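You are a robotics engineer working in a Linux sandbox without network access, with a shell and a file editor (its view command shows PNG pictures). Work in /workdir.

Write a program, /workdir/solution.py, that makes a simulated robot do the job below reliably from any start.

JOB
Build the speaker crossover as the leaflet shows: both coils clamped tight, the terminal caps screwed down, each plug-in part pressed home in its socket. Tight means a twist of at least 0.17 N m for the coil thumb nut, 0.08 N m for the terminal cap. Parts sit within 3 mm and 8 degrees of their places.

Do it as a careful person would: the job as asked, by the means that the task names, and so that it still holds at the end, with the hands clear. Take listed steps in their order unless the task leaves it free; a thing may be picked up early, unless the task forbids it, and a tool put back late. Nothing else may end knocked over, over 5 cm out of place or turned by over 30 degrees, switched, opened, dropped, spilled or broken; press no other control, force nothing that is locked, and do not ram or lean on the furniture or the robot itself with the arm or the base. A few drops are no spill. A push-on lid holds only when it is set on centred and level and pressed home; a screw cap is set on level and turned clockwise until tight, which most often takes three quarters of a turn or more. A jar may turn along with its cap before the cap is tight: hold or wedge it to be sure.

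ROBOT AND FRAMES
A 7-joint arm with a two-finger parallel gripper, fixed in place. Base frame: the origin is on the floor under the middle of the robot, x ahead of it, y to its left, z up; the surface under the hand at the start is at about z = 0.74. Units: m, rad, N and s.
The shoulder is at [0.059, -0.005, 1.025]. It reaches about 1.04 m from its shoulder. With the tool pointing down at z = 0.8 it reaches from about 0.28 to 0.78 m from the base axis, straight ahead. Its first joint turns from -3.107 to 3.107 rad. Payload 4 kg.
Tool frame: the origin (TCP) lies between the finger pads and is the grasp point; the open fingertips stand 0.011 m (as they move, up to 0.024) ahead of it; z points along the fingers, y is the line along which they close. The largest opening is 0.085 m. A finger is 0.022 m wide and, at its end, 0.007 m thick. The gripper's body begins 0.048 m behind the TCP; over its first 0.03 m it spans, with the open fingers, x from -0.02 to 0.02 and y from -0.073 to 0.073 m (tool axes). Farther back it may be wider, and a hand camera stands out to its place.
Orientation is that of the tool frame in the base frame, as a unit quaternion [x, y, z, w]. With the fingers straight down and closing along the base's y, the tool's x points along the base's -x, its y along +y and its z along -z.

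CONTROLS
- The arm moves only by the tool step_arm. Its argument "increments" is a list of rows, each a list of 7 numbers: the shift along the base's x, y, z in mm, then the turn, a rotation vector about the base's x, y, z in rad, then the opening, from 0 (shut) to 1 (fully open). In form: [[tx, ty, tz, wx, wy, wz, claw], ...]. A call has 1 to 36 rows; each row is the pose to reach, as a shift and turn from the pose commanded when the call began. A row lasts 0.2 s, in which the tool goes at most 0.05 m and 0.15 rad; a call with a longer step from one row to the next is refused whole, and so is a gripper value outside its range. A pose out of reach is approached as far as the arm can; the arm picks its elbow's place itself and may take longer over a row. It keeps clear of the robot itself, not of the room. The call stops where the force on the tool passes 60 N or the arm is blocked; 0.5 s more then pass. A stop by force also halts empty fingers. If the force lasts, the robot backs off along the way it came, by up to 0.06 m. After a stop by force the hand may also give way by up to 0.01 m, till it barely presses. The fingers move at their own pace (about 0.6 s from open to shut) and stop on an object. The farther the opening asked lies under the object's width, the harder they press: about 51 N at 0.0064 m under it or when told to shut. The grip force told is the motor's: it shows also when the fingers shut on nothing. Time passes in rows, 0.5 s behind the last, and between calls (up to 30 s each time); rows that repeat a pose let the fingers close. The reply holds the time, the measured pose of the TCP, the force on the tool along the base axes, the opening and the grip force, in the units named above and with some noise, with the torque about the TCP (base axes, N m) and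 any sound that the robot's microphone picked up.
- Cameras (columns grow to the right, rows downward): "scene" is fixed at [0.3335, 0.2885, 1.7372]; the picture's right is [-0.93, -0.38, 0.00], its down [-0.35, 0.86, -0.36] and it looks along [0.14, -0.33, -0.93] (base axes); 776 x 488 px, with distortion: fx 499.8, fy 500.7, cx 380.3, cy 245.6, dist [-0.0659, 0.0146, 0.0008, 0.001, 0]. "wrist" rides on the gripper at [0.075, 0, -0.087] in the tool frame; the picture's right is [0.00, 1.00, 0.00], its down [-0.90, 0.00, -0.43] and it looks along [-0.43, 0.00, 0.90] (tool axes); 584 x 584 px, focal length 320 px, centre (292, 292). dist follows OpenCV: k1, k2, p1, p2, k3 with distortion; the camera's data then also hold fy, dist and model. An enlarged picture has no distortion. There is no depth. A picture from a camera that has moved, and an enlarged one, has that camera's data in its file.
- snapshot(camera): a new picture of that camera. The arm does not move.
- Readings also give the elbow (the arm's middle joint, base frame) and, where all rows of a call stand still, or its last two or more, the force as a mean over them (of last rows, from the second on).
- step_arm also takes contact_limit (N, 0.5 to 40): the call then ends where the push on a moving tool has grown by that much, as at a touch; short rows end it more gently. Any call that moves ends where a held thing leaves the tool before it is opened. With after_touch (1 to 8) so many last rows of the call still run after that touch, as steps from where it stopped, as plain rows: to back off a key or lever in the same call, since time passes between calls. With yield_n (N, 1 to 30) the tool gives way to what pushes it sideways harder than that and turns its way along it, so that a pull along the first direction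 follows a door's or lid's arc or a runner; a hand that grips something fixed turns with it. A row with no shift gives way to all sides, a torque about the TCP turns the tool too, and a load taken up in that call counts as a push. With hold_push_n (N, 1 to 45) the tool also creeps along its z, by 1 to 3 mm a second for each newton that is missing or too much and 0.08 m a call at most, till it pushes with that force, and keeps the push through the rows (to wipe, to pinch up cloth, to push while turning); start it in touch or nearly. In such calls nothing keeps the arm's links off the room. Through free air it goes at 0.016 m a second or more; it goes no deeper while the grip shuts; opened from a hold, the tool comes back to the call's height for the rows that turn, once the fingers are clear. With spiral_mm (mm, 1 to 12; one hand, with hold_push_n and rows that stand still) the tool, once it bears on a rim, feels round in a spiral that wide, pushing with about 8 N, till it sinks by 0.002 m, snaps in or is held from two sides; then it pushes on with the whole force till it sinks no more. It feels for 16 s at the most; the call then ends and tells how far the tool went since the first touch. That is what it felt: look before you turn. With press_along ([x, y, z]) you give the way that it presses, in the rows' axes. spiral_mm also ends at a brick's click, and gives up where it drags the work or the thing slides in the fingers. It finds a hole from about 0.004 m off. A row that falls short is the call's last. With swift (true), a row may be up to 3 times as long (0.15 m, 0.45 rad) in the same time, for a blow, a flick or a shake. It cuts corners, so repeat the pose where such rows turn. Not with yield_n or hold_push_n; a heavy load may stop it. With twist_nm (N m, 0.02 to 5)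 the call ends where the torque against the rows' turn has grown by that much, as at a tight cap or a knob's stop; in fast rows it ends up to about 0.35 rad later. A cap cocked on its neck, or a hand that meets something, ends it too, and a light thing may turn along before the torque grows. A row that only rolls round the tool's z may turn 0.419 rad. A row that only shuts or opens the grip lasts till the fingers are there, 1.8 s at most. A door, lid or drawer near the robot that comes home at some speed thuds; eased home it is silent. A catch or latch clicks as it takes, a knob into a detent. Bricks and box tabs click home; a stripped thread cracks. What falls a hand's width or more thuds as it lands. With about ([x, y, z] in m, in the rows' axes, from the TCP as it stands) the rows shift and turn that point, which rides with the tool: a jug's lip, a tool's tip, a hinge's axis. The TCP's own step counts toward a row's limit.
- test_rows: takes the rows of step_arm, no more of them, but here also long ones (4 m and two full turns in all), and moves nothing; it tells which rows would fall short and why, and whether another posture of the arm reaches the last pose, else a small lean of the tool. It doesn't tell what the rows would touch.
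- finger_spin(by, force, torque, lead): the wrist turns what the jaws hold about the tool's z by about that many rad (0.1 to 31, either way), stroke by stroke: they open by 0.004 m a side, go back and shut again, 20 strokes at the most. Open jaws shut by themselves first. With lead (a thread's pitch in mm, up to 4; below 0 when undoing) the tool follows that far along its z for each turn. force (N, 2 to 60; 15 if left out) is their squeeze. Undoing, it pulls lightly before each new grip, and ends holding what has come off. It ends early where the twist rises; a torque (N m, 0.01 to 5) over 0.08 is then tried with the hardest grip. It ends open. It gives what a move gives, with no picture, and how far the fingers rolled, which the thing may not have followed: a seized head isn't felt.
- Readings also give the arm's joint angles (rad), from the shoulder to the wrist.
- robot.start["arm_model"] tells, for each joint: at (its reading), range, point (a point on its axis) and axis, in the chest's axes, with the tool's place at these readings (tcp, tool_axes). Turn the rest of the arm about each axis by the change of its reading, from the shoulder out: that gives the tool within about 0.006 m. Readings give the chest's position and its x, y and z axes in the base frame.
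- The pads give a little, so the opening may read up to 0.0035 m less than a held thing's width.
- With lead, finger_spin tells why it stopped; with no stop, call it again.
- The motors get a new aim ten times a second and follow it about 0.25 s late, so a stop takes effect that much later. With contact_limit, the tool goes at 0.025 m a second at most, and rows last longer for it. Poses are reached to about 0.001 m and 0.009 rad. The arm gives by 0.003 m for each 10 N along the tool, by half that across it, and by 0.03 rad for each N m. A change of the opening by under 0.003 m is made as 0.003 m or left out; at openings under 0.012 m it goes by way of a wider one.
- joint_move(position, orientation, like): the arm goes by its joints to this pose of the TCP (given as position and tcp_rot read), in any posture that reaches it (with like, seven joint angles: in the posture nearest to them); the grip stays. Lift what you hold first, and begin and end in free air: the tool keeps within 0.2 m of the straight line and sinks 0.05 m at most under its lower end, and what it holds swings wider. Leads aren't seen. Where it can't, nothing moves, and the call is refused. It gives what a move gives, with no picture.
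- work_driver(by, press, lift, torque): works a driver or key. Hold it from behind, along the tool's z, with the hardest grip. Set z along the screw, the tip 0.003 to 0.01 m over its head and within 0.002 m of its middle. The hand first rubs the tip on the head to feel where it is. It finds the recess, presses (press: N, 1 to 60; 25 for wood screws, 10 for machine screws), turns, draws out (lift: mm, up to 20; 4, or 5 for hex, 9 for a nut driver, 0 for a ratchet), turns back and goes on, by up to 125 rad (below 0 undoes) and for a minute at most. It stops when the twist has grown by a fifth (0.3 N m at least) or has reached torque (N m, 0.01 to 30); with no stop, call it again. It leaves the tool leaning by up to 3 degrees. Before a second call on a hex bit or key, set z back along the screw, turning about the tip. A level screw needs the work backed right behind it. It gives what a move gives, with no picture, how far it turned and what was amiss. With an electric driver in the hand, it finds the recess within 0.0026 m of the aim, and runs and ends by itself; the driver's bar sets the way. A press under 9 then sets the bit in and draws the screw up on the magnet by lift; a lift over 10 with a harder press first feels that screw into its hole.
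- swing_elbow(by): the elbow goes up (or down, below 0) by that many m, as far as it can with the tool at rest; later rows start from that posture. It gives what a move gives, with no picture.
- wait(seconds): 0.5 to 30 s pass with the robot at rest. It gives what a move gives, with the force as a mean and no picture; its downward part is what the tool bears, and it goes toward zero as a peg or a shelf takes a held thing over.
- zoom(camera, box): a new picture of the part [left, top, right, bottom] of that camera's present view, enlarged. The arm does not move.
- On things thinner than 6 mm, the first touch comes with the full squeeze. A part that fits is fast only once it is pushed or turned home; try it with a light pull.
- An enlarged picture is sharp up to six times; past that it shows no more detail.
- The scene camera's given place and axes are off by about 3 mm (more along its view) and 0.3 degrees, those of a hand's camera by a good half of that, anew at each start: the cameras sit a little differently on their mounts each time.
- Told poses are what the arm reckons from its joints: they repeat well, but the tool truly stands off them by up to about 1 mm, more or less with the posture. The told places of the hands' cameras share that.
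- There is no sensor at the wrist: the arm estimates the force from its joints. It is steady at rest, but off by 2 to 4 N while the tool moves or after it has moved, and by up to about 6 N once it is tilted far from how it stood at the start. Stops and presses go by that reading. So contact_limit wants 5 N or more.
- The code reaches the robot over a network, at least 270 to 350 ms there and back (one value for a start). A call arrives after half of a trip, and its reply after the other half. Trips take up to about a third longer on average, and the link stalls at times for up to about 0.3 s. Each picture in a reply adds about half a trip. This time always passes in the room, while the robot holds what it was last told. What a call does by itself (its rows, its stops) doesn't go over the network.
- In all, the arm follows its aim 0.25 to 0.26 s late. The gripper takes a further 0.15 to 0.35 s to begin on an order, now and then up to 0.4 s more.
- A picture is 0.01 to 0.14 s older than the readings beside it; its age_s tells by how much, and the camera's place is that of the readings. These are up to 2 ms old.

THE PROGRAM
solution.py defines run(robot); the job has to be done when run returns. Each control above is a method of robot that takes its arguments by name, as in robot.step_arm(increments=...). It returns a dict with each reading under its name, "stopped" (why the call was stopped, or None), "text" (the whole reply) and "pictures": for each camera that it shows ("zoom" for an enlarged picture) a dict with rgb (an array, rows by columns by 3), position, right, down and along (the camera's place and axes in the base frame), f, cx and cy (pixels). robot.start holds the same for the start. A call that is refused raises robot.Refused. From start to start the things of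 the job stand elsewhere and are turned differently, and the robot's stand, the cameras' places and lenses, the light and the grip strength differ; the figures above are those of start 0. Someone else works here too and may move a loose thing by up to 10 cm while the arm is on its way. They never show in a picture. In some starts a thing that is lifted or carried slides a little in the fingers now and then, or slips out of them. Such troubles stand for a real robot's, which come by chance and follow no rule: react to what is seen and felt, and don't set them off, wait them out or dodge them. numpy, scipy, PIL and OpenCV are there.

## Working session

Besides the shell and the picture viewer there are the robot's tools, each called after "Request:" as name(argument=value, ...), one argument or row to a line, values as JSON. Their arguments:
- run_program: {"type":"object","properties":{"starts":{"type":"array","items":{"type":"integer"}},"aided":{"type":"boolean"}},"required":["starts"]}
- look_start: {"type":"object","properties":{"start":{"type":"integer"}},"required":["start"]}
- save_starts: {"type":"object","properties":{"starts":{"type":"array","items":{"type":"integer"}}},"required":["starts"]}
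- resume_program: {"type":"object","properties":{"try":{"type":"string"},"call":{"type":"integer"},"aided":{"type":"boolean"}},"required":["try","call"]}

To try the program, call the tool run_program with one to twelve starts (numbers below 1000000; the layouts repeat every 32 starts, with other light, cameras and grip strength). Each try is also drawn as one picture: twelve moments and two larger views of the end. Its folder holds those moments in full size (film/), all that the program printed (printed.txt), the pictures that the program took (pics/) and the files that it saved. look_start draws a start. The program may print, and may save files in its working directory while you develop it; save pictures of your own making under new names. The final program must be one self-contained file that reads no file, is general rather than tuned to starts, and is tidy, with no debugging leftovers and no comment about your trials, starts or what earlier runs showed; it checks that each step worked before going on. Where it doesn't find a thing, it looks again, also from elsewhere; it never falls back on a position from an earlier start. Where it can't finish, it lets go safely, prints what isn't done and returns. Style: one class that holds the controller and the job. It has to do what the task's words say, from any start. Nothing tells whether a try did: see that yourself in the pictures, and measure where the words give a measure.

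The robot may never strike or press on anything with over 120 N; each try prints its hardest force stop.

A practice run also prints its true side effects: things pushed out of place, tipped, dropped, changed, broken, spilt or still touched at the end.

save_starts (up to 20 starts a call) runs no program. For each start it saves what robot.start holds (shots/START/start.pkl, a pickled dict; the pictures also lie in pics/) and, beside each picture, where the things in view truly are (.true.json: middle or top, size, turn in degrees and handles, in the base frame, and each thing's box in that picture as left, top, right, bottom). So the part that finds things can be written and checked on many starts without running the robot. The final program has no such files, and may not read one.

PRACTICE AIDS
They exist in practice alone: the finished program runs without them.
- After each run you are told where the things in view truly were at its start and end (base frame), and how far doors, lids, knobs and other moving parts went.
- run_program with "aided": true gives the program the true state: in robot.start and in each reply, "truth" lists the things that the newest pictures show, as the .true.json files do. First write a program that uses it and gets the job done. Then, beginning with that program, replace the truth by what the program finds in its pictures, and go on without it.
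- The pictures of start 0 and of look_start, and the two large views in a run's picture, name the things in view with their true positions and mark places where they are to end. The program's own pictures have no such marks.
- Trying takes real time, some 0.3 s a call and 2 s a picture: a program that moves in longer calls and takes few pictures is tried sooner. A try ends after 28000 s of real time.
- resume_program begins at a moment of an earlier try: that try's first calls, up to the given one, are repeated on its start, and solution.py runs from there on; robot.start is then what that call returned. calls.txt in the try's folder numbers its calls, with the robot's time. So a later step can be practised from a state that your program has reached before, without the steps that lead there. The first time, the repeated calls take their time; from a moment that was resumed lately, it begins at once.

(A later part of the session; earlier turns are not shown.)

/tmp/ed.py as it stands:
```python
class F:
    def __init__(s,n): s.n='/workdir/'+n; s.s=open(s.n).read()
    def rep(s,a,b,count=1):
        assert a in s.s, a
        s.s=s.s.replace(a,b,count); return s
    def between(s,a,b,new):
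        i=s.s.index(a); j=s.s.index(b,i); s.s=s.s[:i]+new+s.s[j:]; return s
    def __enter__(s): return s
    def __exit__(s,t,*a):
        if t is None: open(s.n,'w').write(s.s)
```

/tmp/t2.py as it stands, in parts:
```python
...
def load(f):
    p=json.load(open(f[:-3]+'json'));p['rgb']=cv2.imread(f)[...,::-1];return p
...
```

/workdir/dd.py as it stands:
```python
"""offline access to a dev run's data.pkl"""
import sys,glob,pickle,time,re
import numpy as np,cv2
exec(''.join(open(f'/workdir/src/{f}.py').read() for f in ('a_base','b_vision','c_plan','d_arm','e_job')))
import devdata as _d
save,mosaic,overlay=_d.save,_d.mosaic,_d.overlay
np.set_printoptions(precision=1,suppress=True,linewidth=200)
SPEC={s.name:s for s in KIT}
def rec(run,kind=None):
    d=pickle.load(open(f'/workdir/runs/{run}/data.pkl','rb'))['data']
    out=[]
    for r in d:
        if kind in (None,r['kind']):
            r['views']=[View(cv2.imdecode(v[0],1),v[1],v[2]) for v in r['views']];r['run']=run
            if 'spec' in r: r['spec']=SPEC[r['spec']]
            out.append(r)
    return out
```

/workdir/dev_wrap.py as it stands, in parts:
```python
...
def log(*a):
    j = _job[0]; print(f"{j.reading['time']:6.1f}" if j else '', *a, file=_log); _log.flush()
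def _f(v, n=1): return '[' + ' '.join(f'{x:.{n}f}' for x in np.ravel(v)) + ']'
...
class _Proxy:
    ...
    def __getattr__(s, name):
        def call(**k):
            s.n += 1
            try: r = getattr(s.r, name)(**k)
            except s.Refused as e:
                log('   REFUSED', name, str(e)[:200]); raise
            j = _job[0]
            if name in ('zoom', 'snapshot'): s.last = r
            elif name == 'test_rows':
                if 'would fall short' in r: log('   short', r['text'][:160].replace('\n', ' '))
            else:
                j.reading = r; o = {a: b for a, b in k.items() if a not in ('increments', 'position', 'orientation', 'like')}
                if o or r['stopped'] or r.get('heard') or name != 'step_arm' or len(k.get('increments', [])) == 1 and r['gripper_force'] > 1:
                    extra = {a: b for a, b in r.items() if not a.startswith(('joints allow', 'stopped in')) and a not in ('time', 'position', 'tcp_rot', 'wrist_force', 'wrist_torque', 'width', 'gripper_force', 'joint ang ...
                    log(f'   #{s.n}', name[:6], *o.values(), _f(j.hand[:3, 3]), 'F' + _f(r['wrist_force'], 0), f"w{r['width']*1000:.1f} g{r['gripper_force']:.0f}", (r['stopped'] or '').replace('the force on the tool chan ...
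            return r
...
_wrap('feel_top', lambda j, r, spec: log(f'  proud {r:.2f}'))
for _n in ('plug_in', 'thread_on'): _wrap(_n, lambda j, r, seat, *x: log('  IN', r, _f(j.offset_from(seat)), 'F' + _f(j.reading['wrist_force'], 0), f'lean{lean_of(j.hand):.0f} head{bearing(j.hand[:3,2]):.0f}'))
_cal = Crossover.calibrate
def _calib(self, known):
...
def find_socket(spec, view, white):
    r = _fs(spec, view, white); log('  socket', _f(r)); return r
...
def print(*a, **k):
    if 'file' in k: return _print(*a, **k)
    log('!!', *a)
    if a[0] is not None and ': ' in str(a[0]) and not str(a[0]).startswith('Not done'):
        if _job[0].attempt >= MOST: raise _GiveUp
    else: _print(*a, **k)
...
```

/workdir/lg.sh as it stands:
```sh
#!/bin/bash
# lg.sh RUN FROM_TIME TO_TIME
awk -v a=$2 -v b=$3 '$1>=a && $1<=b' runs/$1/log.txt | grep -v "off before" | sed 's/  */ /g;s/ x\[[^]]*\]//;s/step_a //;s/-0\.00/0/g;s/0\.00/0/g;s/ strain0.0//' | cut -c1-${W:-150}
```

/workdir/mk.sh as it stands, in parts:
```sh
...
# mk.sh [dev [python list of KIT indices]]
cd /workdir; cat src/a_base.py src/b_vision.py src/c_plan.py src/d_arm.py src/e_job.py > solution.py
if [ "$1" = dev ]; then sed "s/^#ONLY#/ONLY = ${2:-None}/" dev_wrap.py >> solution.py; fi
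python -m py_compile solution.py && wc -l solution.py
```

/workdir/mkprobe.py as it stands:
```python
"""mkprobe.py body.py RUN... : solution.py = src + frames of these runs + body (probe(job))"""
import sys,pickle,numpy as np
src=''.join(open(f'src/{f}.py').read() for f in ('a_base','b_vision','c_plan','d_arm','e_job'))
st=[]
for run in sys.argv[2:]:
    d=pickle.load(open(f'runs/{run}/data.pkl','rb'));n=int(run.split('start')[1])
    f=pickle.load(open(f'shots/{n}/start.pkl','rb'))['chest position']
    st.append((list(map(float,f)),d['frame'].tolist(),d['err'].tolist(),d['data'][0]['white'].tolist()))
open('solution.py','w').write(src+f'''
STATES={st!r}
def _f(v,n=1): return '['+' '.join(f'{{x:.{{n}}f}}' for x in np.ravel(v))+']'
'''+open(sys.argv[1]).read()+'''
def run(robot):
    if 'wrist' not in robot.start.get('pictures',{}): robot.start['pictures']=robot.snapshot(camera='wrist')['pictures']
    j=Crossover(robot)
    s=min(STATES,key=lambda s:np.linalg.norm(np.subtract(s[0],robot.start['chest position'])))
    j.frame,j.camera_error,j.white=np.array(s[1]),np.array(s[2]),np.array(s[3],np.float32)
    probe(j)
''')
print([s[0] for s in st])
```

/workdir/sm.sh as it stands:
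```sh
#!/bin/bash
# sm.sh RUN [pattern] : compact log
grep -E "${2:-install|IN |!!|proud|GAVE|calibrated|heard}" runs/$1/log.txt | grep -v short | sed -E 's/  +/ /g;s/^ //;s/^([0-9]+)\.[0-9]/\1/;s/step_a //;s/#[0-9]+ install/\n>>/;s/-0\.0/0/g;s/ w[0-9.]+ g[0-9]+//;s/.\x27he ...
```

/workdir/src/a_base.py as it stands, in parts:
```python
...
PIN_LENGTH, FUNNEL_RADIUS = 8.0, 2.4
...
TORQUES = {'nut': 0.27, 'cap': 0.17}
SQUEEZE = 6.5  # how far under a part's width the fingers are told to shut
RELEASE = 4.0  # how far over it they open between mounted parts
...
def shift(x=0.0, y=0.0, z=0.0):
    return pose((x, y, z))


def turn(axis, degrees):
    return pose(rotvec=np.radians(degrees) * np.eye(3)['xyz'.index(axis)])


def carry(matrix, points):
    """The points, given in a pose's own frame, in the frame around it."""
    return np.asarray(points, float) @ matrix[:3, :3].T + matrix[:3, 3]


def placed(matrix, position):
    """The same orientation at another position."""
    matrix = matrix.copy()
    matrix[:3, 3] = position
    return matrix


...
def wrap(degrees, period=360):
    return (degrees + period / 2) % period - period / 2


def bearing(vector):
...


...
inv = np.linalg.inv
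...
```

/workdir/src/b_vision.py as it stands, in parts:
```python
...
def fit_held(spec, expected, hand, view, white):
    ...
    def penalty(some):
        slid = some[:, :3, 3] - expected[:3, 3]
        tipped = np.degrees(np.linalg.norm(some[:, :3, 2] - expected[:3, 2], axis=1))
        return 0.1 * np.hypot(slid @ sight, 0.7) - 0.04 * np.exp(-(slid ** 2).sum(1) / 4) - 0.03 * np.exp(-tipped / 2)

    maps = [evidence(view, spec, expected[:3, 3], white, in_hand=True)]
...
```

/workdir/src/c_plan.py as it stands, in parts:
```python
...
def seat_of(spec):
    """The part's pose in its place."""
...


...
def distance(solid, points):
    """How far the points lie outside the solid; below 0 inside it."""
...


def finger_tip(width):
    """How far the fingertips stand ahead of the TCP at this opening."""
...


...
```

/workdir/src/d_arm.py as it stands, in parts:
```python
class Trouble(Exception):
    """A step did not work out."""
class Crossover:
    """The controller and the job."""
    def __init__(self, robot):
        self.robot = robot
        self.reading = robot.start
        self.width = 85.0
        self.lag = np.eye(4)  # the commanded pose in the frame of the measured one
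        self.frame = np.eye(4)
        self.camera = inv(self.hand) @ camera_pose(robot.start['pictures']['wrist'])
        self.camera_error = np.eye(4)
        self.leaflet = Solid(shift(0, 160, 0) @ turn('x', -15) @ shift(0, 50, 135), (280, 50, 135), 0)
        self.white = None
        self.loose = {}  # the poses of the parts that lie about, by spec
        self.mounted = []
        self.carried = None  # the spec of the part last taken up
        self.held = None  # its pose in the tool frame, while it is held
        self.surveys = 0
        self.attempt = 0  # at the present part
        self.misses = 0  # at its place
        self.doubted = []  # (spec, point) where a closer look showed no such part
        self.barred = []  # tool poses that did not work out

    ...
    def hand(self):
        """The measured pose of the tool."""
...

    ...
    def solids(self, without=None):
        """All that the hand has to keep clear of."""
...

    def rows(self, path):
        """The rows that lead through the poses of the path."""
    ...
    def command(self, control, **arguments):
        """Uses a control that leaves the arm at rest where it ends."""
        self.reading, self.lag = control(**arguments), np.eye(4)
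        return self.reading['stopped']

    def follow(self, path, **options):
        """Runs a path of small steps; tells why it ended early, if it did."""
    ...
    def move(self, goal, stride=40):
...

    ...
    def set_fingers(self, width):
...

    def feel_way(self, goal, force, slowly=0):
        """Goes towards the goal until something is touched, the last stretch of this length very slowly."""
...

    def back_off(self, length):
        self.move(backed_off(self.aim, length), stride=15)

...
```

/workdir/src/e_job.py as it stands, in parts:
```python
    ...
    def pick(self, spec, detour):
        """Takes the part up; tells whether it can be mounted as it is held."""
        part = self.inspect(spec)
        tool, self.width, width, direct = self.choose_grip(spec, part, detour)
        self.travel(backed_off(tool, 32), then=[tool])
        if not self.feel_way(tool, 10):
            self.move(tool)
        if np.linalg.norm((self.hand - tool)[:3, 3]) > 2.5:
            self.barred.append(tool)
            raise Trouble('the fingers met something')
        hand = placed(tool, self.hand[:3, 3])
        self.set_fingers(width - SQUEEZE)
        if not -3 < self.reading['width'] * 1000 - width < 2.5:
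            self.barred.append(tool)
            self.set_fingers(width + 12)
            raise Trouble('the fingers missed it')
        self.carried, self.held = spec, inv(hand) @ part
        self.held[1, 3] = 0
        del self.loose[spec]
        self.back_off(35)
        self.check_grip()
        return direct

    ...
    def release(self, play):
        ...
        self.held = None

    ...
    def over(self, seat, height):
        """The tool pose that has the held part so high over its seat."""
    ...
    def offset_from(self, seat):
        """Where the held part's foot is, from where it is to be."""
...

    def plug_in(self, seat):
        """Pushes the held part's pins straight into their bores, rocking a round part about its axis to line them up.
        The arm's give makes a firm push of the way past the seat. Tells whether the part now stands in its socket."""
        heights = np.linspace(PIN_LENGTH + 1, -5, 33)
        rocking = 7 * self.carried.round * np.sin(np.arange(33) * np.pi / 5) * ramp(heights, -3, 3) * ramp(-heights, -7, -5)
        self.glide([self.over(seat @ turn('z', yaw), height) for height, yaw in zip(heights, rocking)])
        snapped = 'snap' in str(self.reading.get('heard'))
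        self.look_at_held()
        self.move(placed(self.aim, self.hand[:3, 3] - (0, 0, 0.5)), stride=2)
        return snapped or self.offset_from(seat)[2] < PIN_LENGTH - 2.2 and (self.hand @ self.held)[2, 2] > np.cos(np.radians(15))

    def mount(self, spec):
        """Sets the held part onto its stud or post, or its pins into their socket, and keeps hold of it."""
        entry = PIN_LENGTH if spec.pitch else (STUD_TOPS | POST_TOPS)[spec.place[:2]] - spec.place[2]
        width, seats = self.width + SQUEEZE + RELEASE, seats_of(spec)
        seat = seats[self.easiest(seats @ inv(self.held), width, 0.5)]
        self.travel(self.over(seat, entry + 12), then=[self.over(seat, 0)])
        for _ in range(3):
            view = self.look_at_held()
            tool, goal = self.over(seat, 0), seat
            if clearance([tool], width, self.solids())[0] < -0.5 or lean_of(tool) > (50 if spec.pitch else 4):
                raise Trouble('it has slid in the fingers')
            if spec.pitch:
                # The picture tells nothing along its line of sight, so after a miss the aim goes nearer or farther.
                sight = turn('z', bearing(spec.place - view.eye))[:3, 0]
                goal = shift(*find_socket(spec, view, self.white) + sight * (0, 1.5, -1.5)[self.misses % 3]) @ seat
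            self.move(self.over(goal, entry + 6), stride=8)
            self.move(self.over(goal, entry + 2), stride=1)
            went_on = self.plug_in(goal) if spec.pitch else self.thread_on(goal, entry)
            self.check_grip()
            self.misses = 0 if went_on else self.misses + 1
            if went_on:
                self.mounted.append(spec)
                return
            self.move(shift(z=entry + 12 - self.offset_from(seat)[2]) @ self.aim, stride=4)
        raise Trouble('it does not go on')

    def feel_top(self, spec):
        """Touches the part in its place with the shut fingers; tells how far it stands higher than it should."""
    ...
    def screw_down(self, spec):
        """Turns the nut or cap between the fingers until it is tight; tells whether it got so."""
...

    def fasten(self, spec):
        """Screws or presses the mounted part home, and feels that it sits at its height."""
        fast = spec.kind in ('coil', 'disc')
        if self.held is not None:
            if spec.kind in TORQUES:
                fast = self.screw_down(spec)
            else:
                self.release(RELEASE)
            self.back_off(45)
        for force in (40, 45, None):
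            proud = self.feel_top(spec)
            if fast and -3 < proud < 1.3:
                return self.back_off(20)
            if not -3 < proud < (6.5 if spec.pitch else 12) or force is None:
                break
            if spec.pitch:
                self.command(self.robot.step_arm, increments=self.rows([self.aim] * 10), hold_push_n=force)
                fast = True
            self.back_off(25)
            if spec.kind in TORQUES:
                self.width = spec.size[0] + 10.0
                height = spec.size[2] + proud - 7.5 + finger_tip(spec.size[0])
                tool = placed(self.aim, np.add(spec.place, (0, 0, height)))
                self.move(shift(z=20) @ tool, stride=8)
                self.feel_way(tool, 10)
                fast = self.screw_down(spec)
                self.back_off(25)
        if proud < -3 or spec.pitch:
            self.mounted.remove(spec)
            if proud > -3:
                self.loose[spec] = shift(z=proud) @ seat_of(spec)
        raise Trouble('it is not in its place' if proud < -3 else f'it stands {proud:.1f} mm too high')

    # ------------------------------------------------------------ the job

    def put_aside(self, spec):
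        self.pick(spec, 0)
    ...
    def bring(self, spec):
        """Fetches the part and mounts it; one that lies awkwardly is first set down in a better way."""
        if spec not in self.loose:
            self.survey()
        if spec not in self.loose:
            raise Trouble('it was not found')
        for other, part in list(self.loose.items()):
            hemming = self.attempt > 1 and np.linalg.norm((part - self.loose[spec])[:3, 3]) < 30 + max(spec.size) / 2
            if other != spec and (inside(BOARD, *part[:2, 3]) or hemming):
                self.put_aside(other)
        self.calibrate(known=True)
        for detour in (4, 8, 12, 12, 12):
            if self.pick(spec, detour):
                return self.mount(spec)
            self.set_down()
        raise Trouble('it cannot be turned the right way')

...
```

```bash
cd /workdir; cat > /tmp/s5.py <<'EOF'
import sys;sys.path.insert(0,'/workdir')
from dd import *
for run in sys.argv[1:]:
    fr=bearing(pickle.load(open(f'/workdir/runs/{run}/data.pkl','rb'))['frame'][:3,0])
    for r in rec(run,'held'):
        s=r['spec'];h=(r['expected']-seat_of(s))[2,3]
        if s.pitch and (s.round or s.name=='fuse') and 18<h<22:
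            t=r['truth'];k=[k for k in t if 'turn' in k or 'yaw' in k][0];y=t[k]-fr
            print(run[-7:],r['n'],s.name[:4],'head %.0f'%bearing(r['hand'][:3,2]),'spin err expected %.0f fit %.0f'%(wrap(bearing(r['expected'][:3,0])-y,180),wrap(bearing(r['T'][:3,0])-y,180)),'pos err',carry(r['T'],(0,0,-4))-t['P'],'t',t['tilt'],'%.0f'%np.degrees(np.arccos(min(1,r['T'][2,2]))))
EOF
OMP_NUM_THREADS=1 python /tmp/s5.py 024_start0 024_start5 024_start9 024_start15; W=170 ./lg.sh 024_start15 660 682;  W=130 ./lg.sh 024_start5 188 290 | grep -v short; W=130 ./lg.sh 024_start5 846 860
```

```text
_start0 441 fuse head -90 spin err expected 0 fit 0 pos err [-0.1  0.4  0.4] t 0 0
_start0 526 midr head -120 spin err expected -3 fit 1 pos err [0.8 1.7 0.5] t 2 0
_start0 582 bass head -180 spin err expected -6 fit -45 pos err [-0.8  0.1 -0.1] t 0 0
_start0 611 bass head -15 spin err expected 1 fit 1 pos err [ 0.2  0.  -0.5] t 0 2
_start5 488 fuse head -90 spin err expected -0 fit -0 pos err [ 0.1 -0.5 -0.3] t 0 0
_start5 572 fuse head -90 spin err expected -0 fit -0 pos err [-0.2  0.2 -0.3] t 0 0
_start5 955 midr head 61 spin err expected 20 fit 1 pos err [ 0.8  0.1 -0.3] t 0 1
_start5 962 midr head -101 spin err expected -1 fit 3 pos err [ 0.2 -0.8 -0.4] t 2 3
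_start5 969 midr head -103 spin err expected 11 fit -0 pos err [-0.5 -0.3 -0. ] t 2 3
_start5 1004 midr head 74 spin err expected -1 fit 4 pos err [ 0.5  0.3 -0.4] t 0 1
_start5 1042 bass head 15 spin err expected 1 fit 1 pos err [ 0.7 -0.5 -0.9] t 1 1
_start9 235 fuse head -90 spin err expected 0 fit 0 pos err [0.1 0.1 0.5] t 1 0
_start9 363 midr head 135 spin err expected -7 fit -2 pos err [-0.  -0.1  0.9] t 2 0
_start9 432 bass head 150 spin err expected 2 fit 7 pos err [-1.7  0.6 -2.1] t 0 1
_start9 536 bass head 15 spin err expected -4 fit 3 pos err [ 0.3 -0.3 -1. ] t 0 1
_start9 641 bass head 75 spin err expected -1 fit 10 pos err [ 0.4 -0.5  0.1] t 0 0
_start9 714 bass head 75 spin err expected 4 fit 4 pos err [-0.2  0.  -0.4] t 0 0
start15 219 fuse head -90 spin err expected -0 fit -0 pos err [-0.3  0.1  0.4] t 1 0
start15 378 midr head -60 spin err expected -10 fit -3 pos err [ 0.1 -1.7 -1.4] t 0 0
start15 417 bass head -105 spin err expected -0 fit -1 pos err [-0.6  0.1  0.6] t 1 1
 665.7 #315 10 [243.0 -24.4 36.0] F[-0 0 2] w45.4 g0 {'stops so far': '1, the hardest at 60 N'}
 668.9 #317 [243.1 -24.4 36.3] F[0 1 2] w38.9 g40 {'stops so far': '1, the hardest at 60 N'}
 671.0 #318 set_down 
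 680.7 !! midrange capacitor: out of reach
 680.7 #321 free_hand 
 188.8 #100 install grey resistor
 198.5 seen [177.0 -205.5 14.5] z[0.24 0.97 0] grey resi [0.49 0.42] flat err[0.0 -0.6 0.2] tilt90
 198.5 grip [177.4 -203.5 37.0] z[0 0 -1.00] lean0 open14 direct=False
 207.7 #112 10 [178.5 -203.5 37.1] F[-0 -0 0] w40.5 g0 
 212.0 !! grey resistor: the fingers missed it
 212.0 #115 free_hand 
 227.1 seen [178.7 -216.1 18.2] z[0 0.28 0.96] grey resi [0.35 0.20] err[-6.1 20.7 6.0] tilt100
 227.1 grip [178.7 -224.4 44.5] z[0 0.23 -0.97] lean13 open14 direct=False
 236.1 #128 10 [178.7 -224.7 44.1] F[1 1 1] w40.5 g0 
 240.5 !! grey resistor: the fingers missed it
 240.5 #131 free_hand 
 249.0 seen [186.9 -241.9 7.2] z[0.50 -0.84 -0.20] fuse [0.46 0.73] err[0.2 -0.7 -0.2] tilt100
 249.0 grip [193.9 -252.5 28.1] z[-0.04 0.01 -1.00] lean2 open14 direct=False
 255.7 #141 10 [193.7 -252.6 28.6] F[1 1 1] w44.4 g0 
 258.6 #143 [193.9 -252.4 28.4] F[1 1 0] w29.9 g32 
 260.6 #144 set_down 
 272.4 #148 6 [99.0 -175.8 43.7] F[1 -0 1] w29.9 g32 row 7: TOUCH 
 287.5 seen [177.8 -214.0 25.9] z[-0.57 0.23 0.79] grey resi [0.38 0] err[71.1 -34.0 8.4] tilt88
 287.5 !! grey resistor: it is not where it was seen
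 287.5 #159 free_hand 
 846.5 #442 7 [92.5 -14.8 85.9] F[0 2 2] w0.0 g45 row 14: TOUCH 
 846.5 proud 6.51
 846.5 !! relay: it stands 6.5 mm too high
 846.5 #442 free_hand 
 858.2 seen [90.4 -15.4 41.0] z[-0.10 0.04 0.99] relay [0 0] err[-0.8 29.8 0.7] tilt90
 858.2 !! relay: it is not where it was seen
 858.2 GAVE UP relay
 858.2 #452 free_hand 
```

```bash
cd /workdir && grep -n "install bass" runs/024_start0/log.txt; ls runs/024_start0/pics | grep png | tail -22 | tr '\n' ' '; cat tile.py | head -20
```

```text
179:1095.6 #542 install bass capacitor
553_zoom.png 567_zoom.png 570_zoom.png 580_zoom.png 584_zoom.png 599_zoom.png 603_zoom.png 606_zoom.png 609_zoom.png 612_zoom.png 615_zoom.png 618_zoom.png 622_zoom.png 625_zoom.png 628_zoom.png 638_zoom.png 643_zoom.png 652_zoom.png 655_zoom.png 658_zoom.png 668_zoom.png 672_zoom.png import sys,glob
from PIL import Image, ImageDraw
def tile(files,out,cols=3,size=584,rot=180):
    rows=(len(files)+cols-1)//cols
    g=Image.new('RGB',(size*cols,size*rows))
    for i,f in enumerate(files):
        m=Image.open(f).convert('RGB').rotate(rot); m.thumbnail((size,size)); ImageDraw.Draw(m).text((3,3),f.split('/')[-1],fill=(255,0,255)); g.paste(m,((i%cols)*size,(i//cols)*size))
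    g.save(out)
if __name__=='__main__':
    import argparse
    a=argparse.ArgumentParser();a.add_argument('files',nargs='+');a.add_argument('-c',type=int,default=3);a.add_argument('-s',type=int,default=584);a.add_argument('-r',type=int,default=180);a.add_argument('-o',default='pics/a.png')
    a=a.parse_args();tile(a.files,a.o,a.c,a.s,a.r)
```

```bash
cd /workdir && python tile.py runs/024_start0/pics/{599,603,606,609}_zoom.png -c 4 -s 380
```

```text
(no output)
```

View /workdir/pics/a.png

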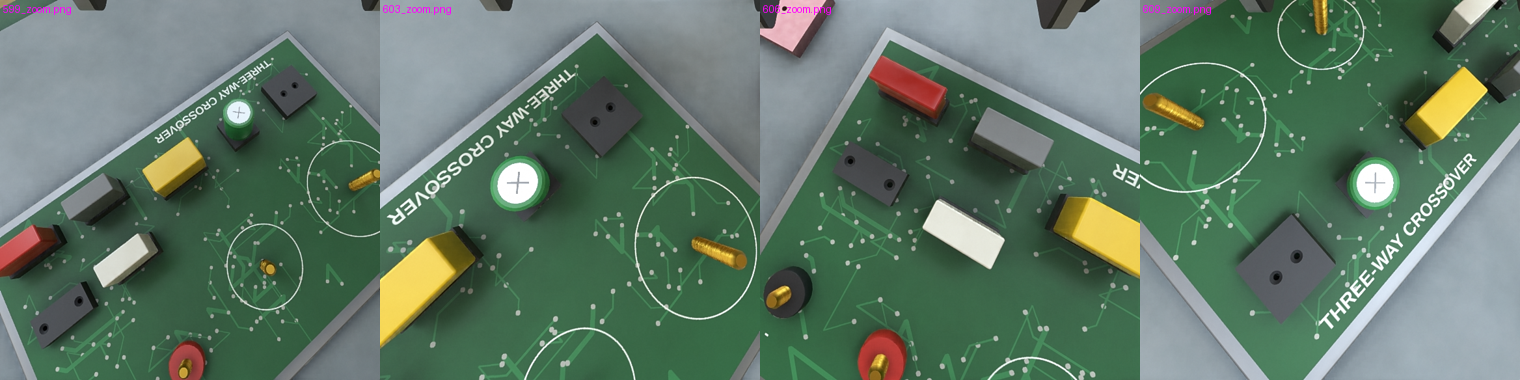

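```bash
cd /workdir && python - <<'EOF'
import sys;sys.path.insert(0,'/tmp')
from ed import F
with F('src/d_arm.py') as f:
    f.rep("""        self.misses = 0  # at its place
""","""        self.misses = 0  # at its place
        self.snapped = False  # whether it was heard to snap home
""")
    f.rep("""        self.reading, self.lag = control(**arguments), np.eye(4)
""","""        self.reading, self.lag = control(**arguments), np.eye(4)
        self.snapped |= 'snap' in str(self.reading.get('heard'))
""")
    f.rep("""    def back_off(self, length):""",'''    def press(self, lowest, rocking=0, pivot=(0, 0, 0)):
        """Aims ever lower, which the arm's give turns into a growing push, until a part snaps home, the push is
        at its limit or the hand is down at the lowest level. Meanwhile rocks by so many degrees about the pivot."""
        for _ in range(10):
            low = shift(z=-3) @ self.aim
            path = [shift(*pivot) @ turn('z', rocking * np.sin(2 * np.pi * share)) @ inv(shift(*pivot)) @ shift(z=3 * share) @ low
                    for share in np.linspace(1, 0, 5 + rocking)]
            if self.command(self.robot.step_arm, increments=self.rows(path)):
                break
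            self.lag = inv(self.hand) @ low
            if self.snapped or self.reading['wrist_force'][2] > MOST_PUSH or self.hand[2, 3] < lowest:
                break
        self.move(placed(self.aim, self.hand[:3, 3] - (0, 0, 0.5)), stride=3)

    def back_off(self, length):''')
with F('src/a_base.py') as f:
    f.rep("SQUEEZE = 6.5","MOST_PUSH = 47.0\nSQUEEZE = 6.5")
with F('src/b_vision.py') as f:
    f.rep("""        return 0.1 * np.hypot(slid @ sight, 0.7) - 0.04 * np.exp(-(slid ** 2).sum(1) / 4) - 0.03 * np.exp(-tipped / 2)
""","""        spun = 1 - some[:, :3, 0] @ expected[:3, 0]
        return (0.1 * np.hypot(slid @ sight, 0.7) + 0.25 * spun
                - 0.04 * np.exp(-(slid ** 2).sum(1) / 4) - 0.03 * np.exp(-tipped / 2))
""")
with F('src/e_job.py') as f:
    f.between("    def plug_in(self","    def mount(self",'''    def plug_in(self, seat):
        """Pushes the held part's pins straight into their bores, rocking a round part to line them up.
        Tells whether it snapped in, or at least bears the full push upright."""
        self.snapped = False
        if not self.follow(between(self.aim, self.over(seat, 3), 0.7)):
            self.press(self.over(seat, -1.5)[2, 3], 9 * self.carried.round, seat[:3, 3])
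        return self.snapped or 0 < self.offset_from(seat)[2] < PIN_LENGTH - 3

''')
    f.between("            if spec.pitch:\n                # The picture","            went_on =",'''            if spec.pitch:
                # The picture tells nothing along its line of sight, so after a miss the aim goes nearer or farther.
                sight = np.linspace(spec.place, view.eye, 30)[3:]
                hidden = min(distance(solid, sight).min() for solid in self.solids()) < 1
                onward = carry(turn('z', bearing(spec.place - view.eye)), ((0, 1.5, -1.5)[self.misses % 3], 0, 0))
                goal = shift(*onward + (0 if hidden else find_socket(spec, view, self.white))) @ seat
            if stopped := self.move(self.over(goal, entry + 6), stride=8) or self.move(self.over(goal, entry + 2), stride=1):
                raise Trouble(stopped)
''')
    f.between("    def fasten(self, spec):","    # ------------------------------------------------------------ the job",'''    def fasten(self, spec):
        """Screws or presses the mounted part home, and feels that it sits at its height."""
        fast = spec.kind in ('coil', 'disc')
        if self.held is not None:
            if spec.kind in TORQUES:
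                fast = self.screw_down(spec)
            else:
                self.release(RELEASE)
            self.back_off(45)
        for last in (False, False, True):
            proud = self.feel_top(spec)
            if fast and -3 < proud < 1.3:
                return self.back_off(20)
            if last or not -3 < proud < (6.5 if spec.pitch else 12):
                break
            if spec.pitch:
                lowest = self.hand[2, 3] - proud - 3
                self.follow(between(self.aim, shift(z=-9) @ self.aim, 1))
                self.press(lowest)
                fast = True
            self.back_off(25)
            if spec.kind in TORQUES:
                self.width = spec.size[0] + 10.0
                height = spec.size[2] + proud - 7.5 + finger_tip(spec.size[0])
                tool = placed(self.aim, np.add(spec.place, (0, 0, height)))
                self.move(shift(z=20) @ tool, stride=8)
                self.feel_way(tool, 10)
                fast = self.screw_down(spec)
                self.back_off(25)
        if proud < -3 or spec.pitch:
            self.mounted.remove(spec)
            if proud > -3:
                self.loose[spec] = shift(z=proud) @ seat_of(spec)
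        raise Trouble('it is not in its place' if proud < -3 else f'it stands {proud:.1f} mm too high')

''')
    f.rep("""            self.set_fingers(width + 12)
            raise Trouble('the fingers missed it')""","""            self.set_fingers(width + 12)
            del self.loose[spec]
            raise Trouble('the fingers missed it')""")
    f.rep("hemming = self.attempt > 1","hemming = self.attempt > 2")
with F('dev_wrap.py') as f:
    f.rep("'pictures', 'truth', 'mean force')","'pictures', 'truth', 'mean force', 'stops so far')")
    f.rep("_cal = Crossover.calibrate","""_press = Crossover.press
def _pr(self, *a):
    cmd, tr = self.command, []
    def c(*b, **k):
        r = cmd(*b, **k); tr.append(f"{self.hand[2,3]-a[0]:.1f}:{self.reading['wrist_force'][2]:.0f}"); return r
    self.command = c; _press(self, *a); del self.command; log('  press', *tr, 'SNAP' * self.snapped)
Crossover.press = _pr
_cal = Crossover.calibrate""")
    f.rep("or r.get('heard') or","or r.get('heard', 'snap') != 'snap' or")
    f.rep("lambda j, r, seat, *x: log('  IN', r, _f(j.offset_from(seat)), 'F' + _f(j.reading['wrist_force'], 0),","lambda j, r, seat, *x: log('  IN', r, _f(j.offset_from(seat)),")
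EOF
./mk.sh dev; sed -n '/def thread_on/,/def feel_top/p' src/e_job.py
```

```text
1622 solution.py
    def thread_on(self, seat, entry):
        """Lowers the held part over its stud or post as far as it goes freely; tells whether it got there."""
        self.feel_way(self.over(seat, entry - 3), 8, slowly=9)
        if self.offset_from(seat)[2] > entry - 1.5:
            self.command(self.robot.step_arm, increments=self.rows([self.aim] * 5), hold_push_n=10, spiral_mm=4)
            seat = shift(*self.offset_from(seat)[:2]) @ seat
        enough = entry - 2.2 if self.carried.kind in TORQUES else 2.5
        for force in (8, 11, 14):
            self.feel_way(self.over(seat, -1.5), force, slowly=12)
            if self.offset_from(seat)[2] < enough:
                return True
        return False

    def plug_in(self, seat):
        """Pushes the held part's pins straight into their bores, rocking a round part to line them up.
        Tells whether it snapped in, or at least bears the full push upright."""
        self.snapped = False
        if not self.follow(between(self.aim, self.over(seat, 3), 0.7)):
            self.press(self.over(seat, -1.5)[2, 3], 9 * self.carried.round, seat[:3, 3])
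        return self.snapped or 0 < self.offset_from(seat)[2] < PIN_LENGTH - 3

    def mount(self, spec):
        """Sets the held part onto its stud or post, or its pins into their socket, and keeps hold of it."""
        entry = PIN_LENGTH if spec.pitch else (STUD_TOPS | POST_TOPS)[spec.place[:2]] - spec.place[2]
        width, seats = self.width + SQUEEZE + RELEASE, seats_of(spec)
        seat = seats[self.easiest(seats @ inv(self.held), width, 0.5)]
        self.travel(self.over(seat, entry + 12), then=[self.over(seat, 0)])
        for _ in range(3):
            view = self.look_at_held()
            tool, goal = self.over(seat, 0), seat
            if clearance([tool], width, self.solids())[0] < -0.5 or lean_of(tool) > (50 if spec.pitch else 4):
                raise Trouble('it has slid in the fingers')
            if spec.pitch:
                # The picture tells nothing along its line of sight, so after a miss the aim goes nearer or farther.
                sight = np.linspace(spec.place, view.eye, 30)[3:]
                hidden = min(distance(solid, sight).min() for solid in self.solids()) < 1
                onward = carry(turn('z', bearing(spec.place - view.eye)), ((0, 1.5, -1.5)[self.misses % 3], 0, 0))
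                goal = shift(*onward + (0 if hidden else find_socket(spec, view, self.white))) @ seat
            if stopped := self.move(self.over(goal, entry + 6), stride=8) or self.move(self.over(goal, entry + 2), stride=1):
                raise Trouble(stopped)
            went_on = self.plug_in(goal) if spec.pitch else self.thread_on(goal, entry)
            self.check_grip()
            self.misses = 0 if went_on else self.misses + 1
            if went_on:
                self.mounted.append(spec)
                return
            self.move(shift(z=entry + 12 - self.offset_from(seat)[2]) @ self.aim, stride=4)
        raise Trouble('it does not go on')

    def feel_top(self, spec):
```

```bash
cd /workdir && ls && wc -l src/*.py solution.py && cat mk.sh && cat sm.sh
```

```text
__pycache__
dd.py
dev_collect.py
dev_wrap.py
devdata.py
lg.sh
mk.sh
mkprobe.py
pics
pr.sh
probe_lib.py
runs
shots
sm.sh
solution.py
src
start0
tile.py
   242 src/a_base.py
   437 src/b_vision.py
   199 src/c_plan.py
   292 src/d_arm.py
   349 src/e_job.py
  1622 solution.py
  3141 total
#!/bin/bash
# mk.sh [dev [python list of KIT indices]]
cd /workdir; cat src/a_base.py src/b_vision.py src/c_plan.py src/d_arm.py src/e_job.py > solution.py
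if [ "$1" = dev ]; then sed "s/^#ONLY#/ONLY = ${2:-None}/" dev_wrap.py >> solution.py; fi
python -m py_compile solution.py && wc -l solution.py
#!/bin/bash
# sm.sh RUN [pattern] : compact log
grep -E "${2:-install|IN |!!|proud|GAVE|calibrated|heard}" runs/$1/log.txt | grep -v short | sed -E 's/  +/ /g;s/^ //;s/^([0-9]+)\.[0-9]/\1/;s/step_a //;s/#[0-9]+ install/\n>>/;s/-0\.0/0/g;s/ w[0-9.]+ g[0-9]+//;s/.\x27heard\x27: \x27([a-z]+)\x27.?/\1/;s/!! [^:]*:/!!/;s/,? ?\x27stops so far.*//;s/; the commanded.*//;s/\(the readings[^)]*\)//' | tr '\n' '|' | sed 's/|>>/\n>>/g' | cut -c1-${W:-900}; echo
```

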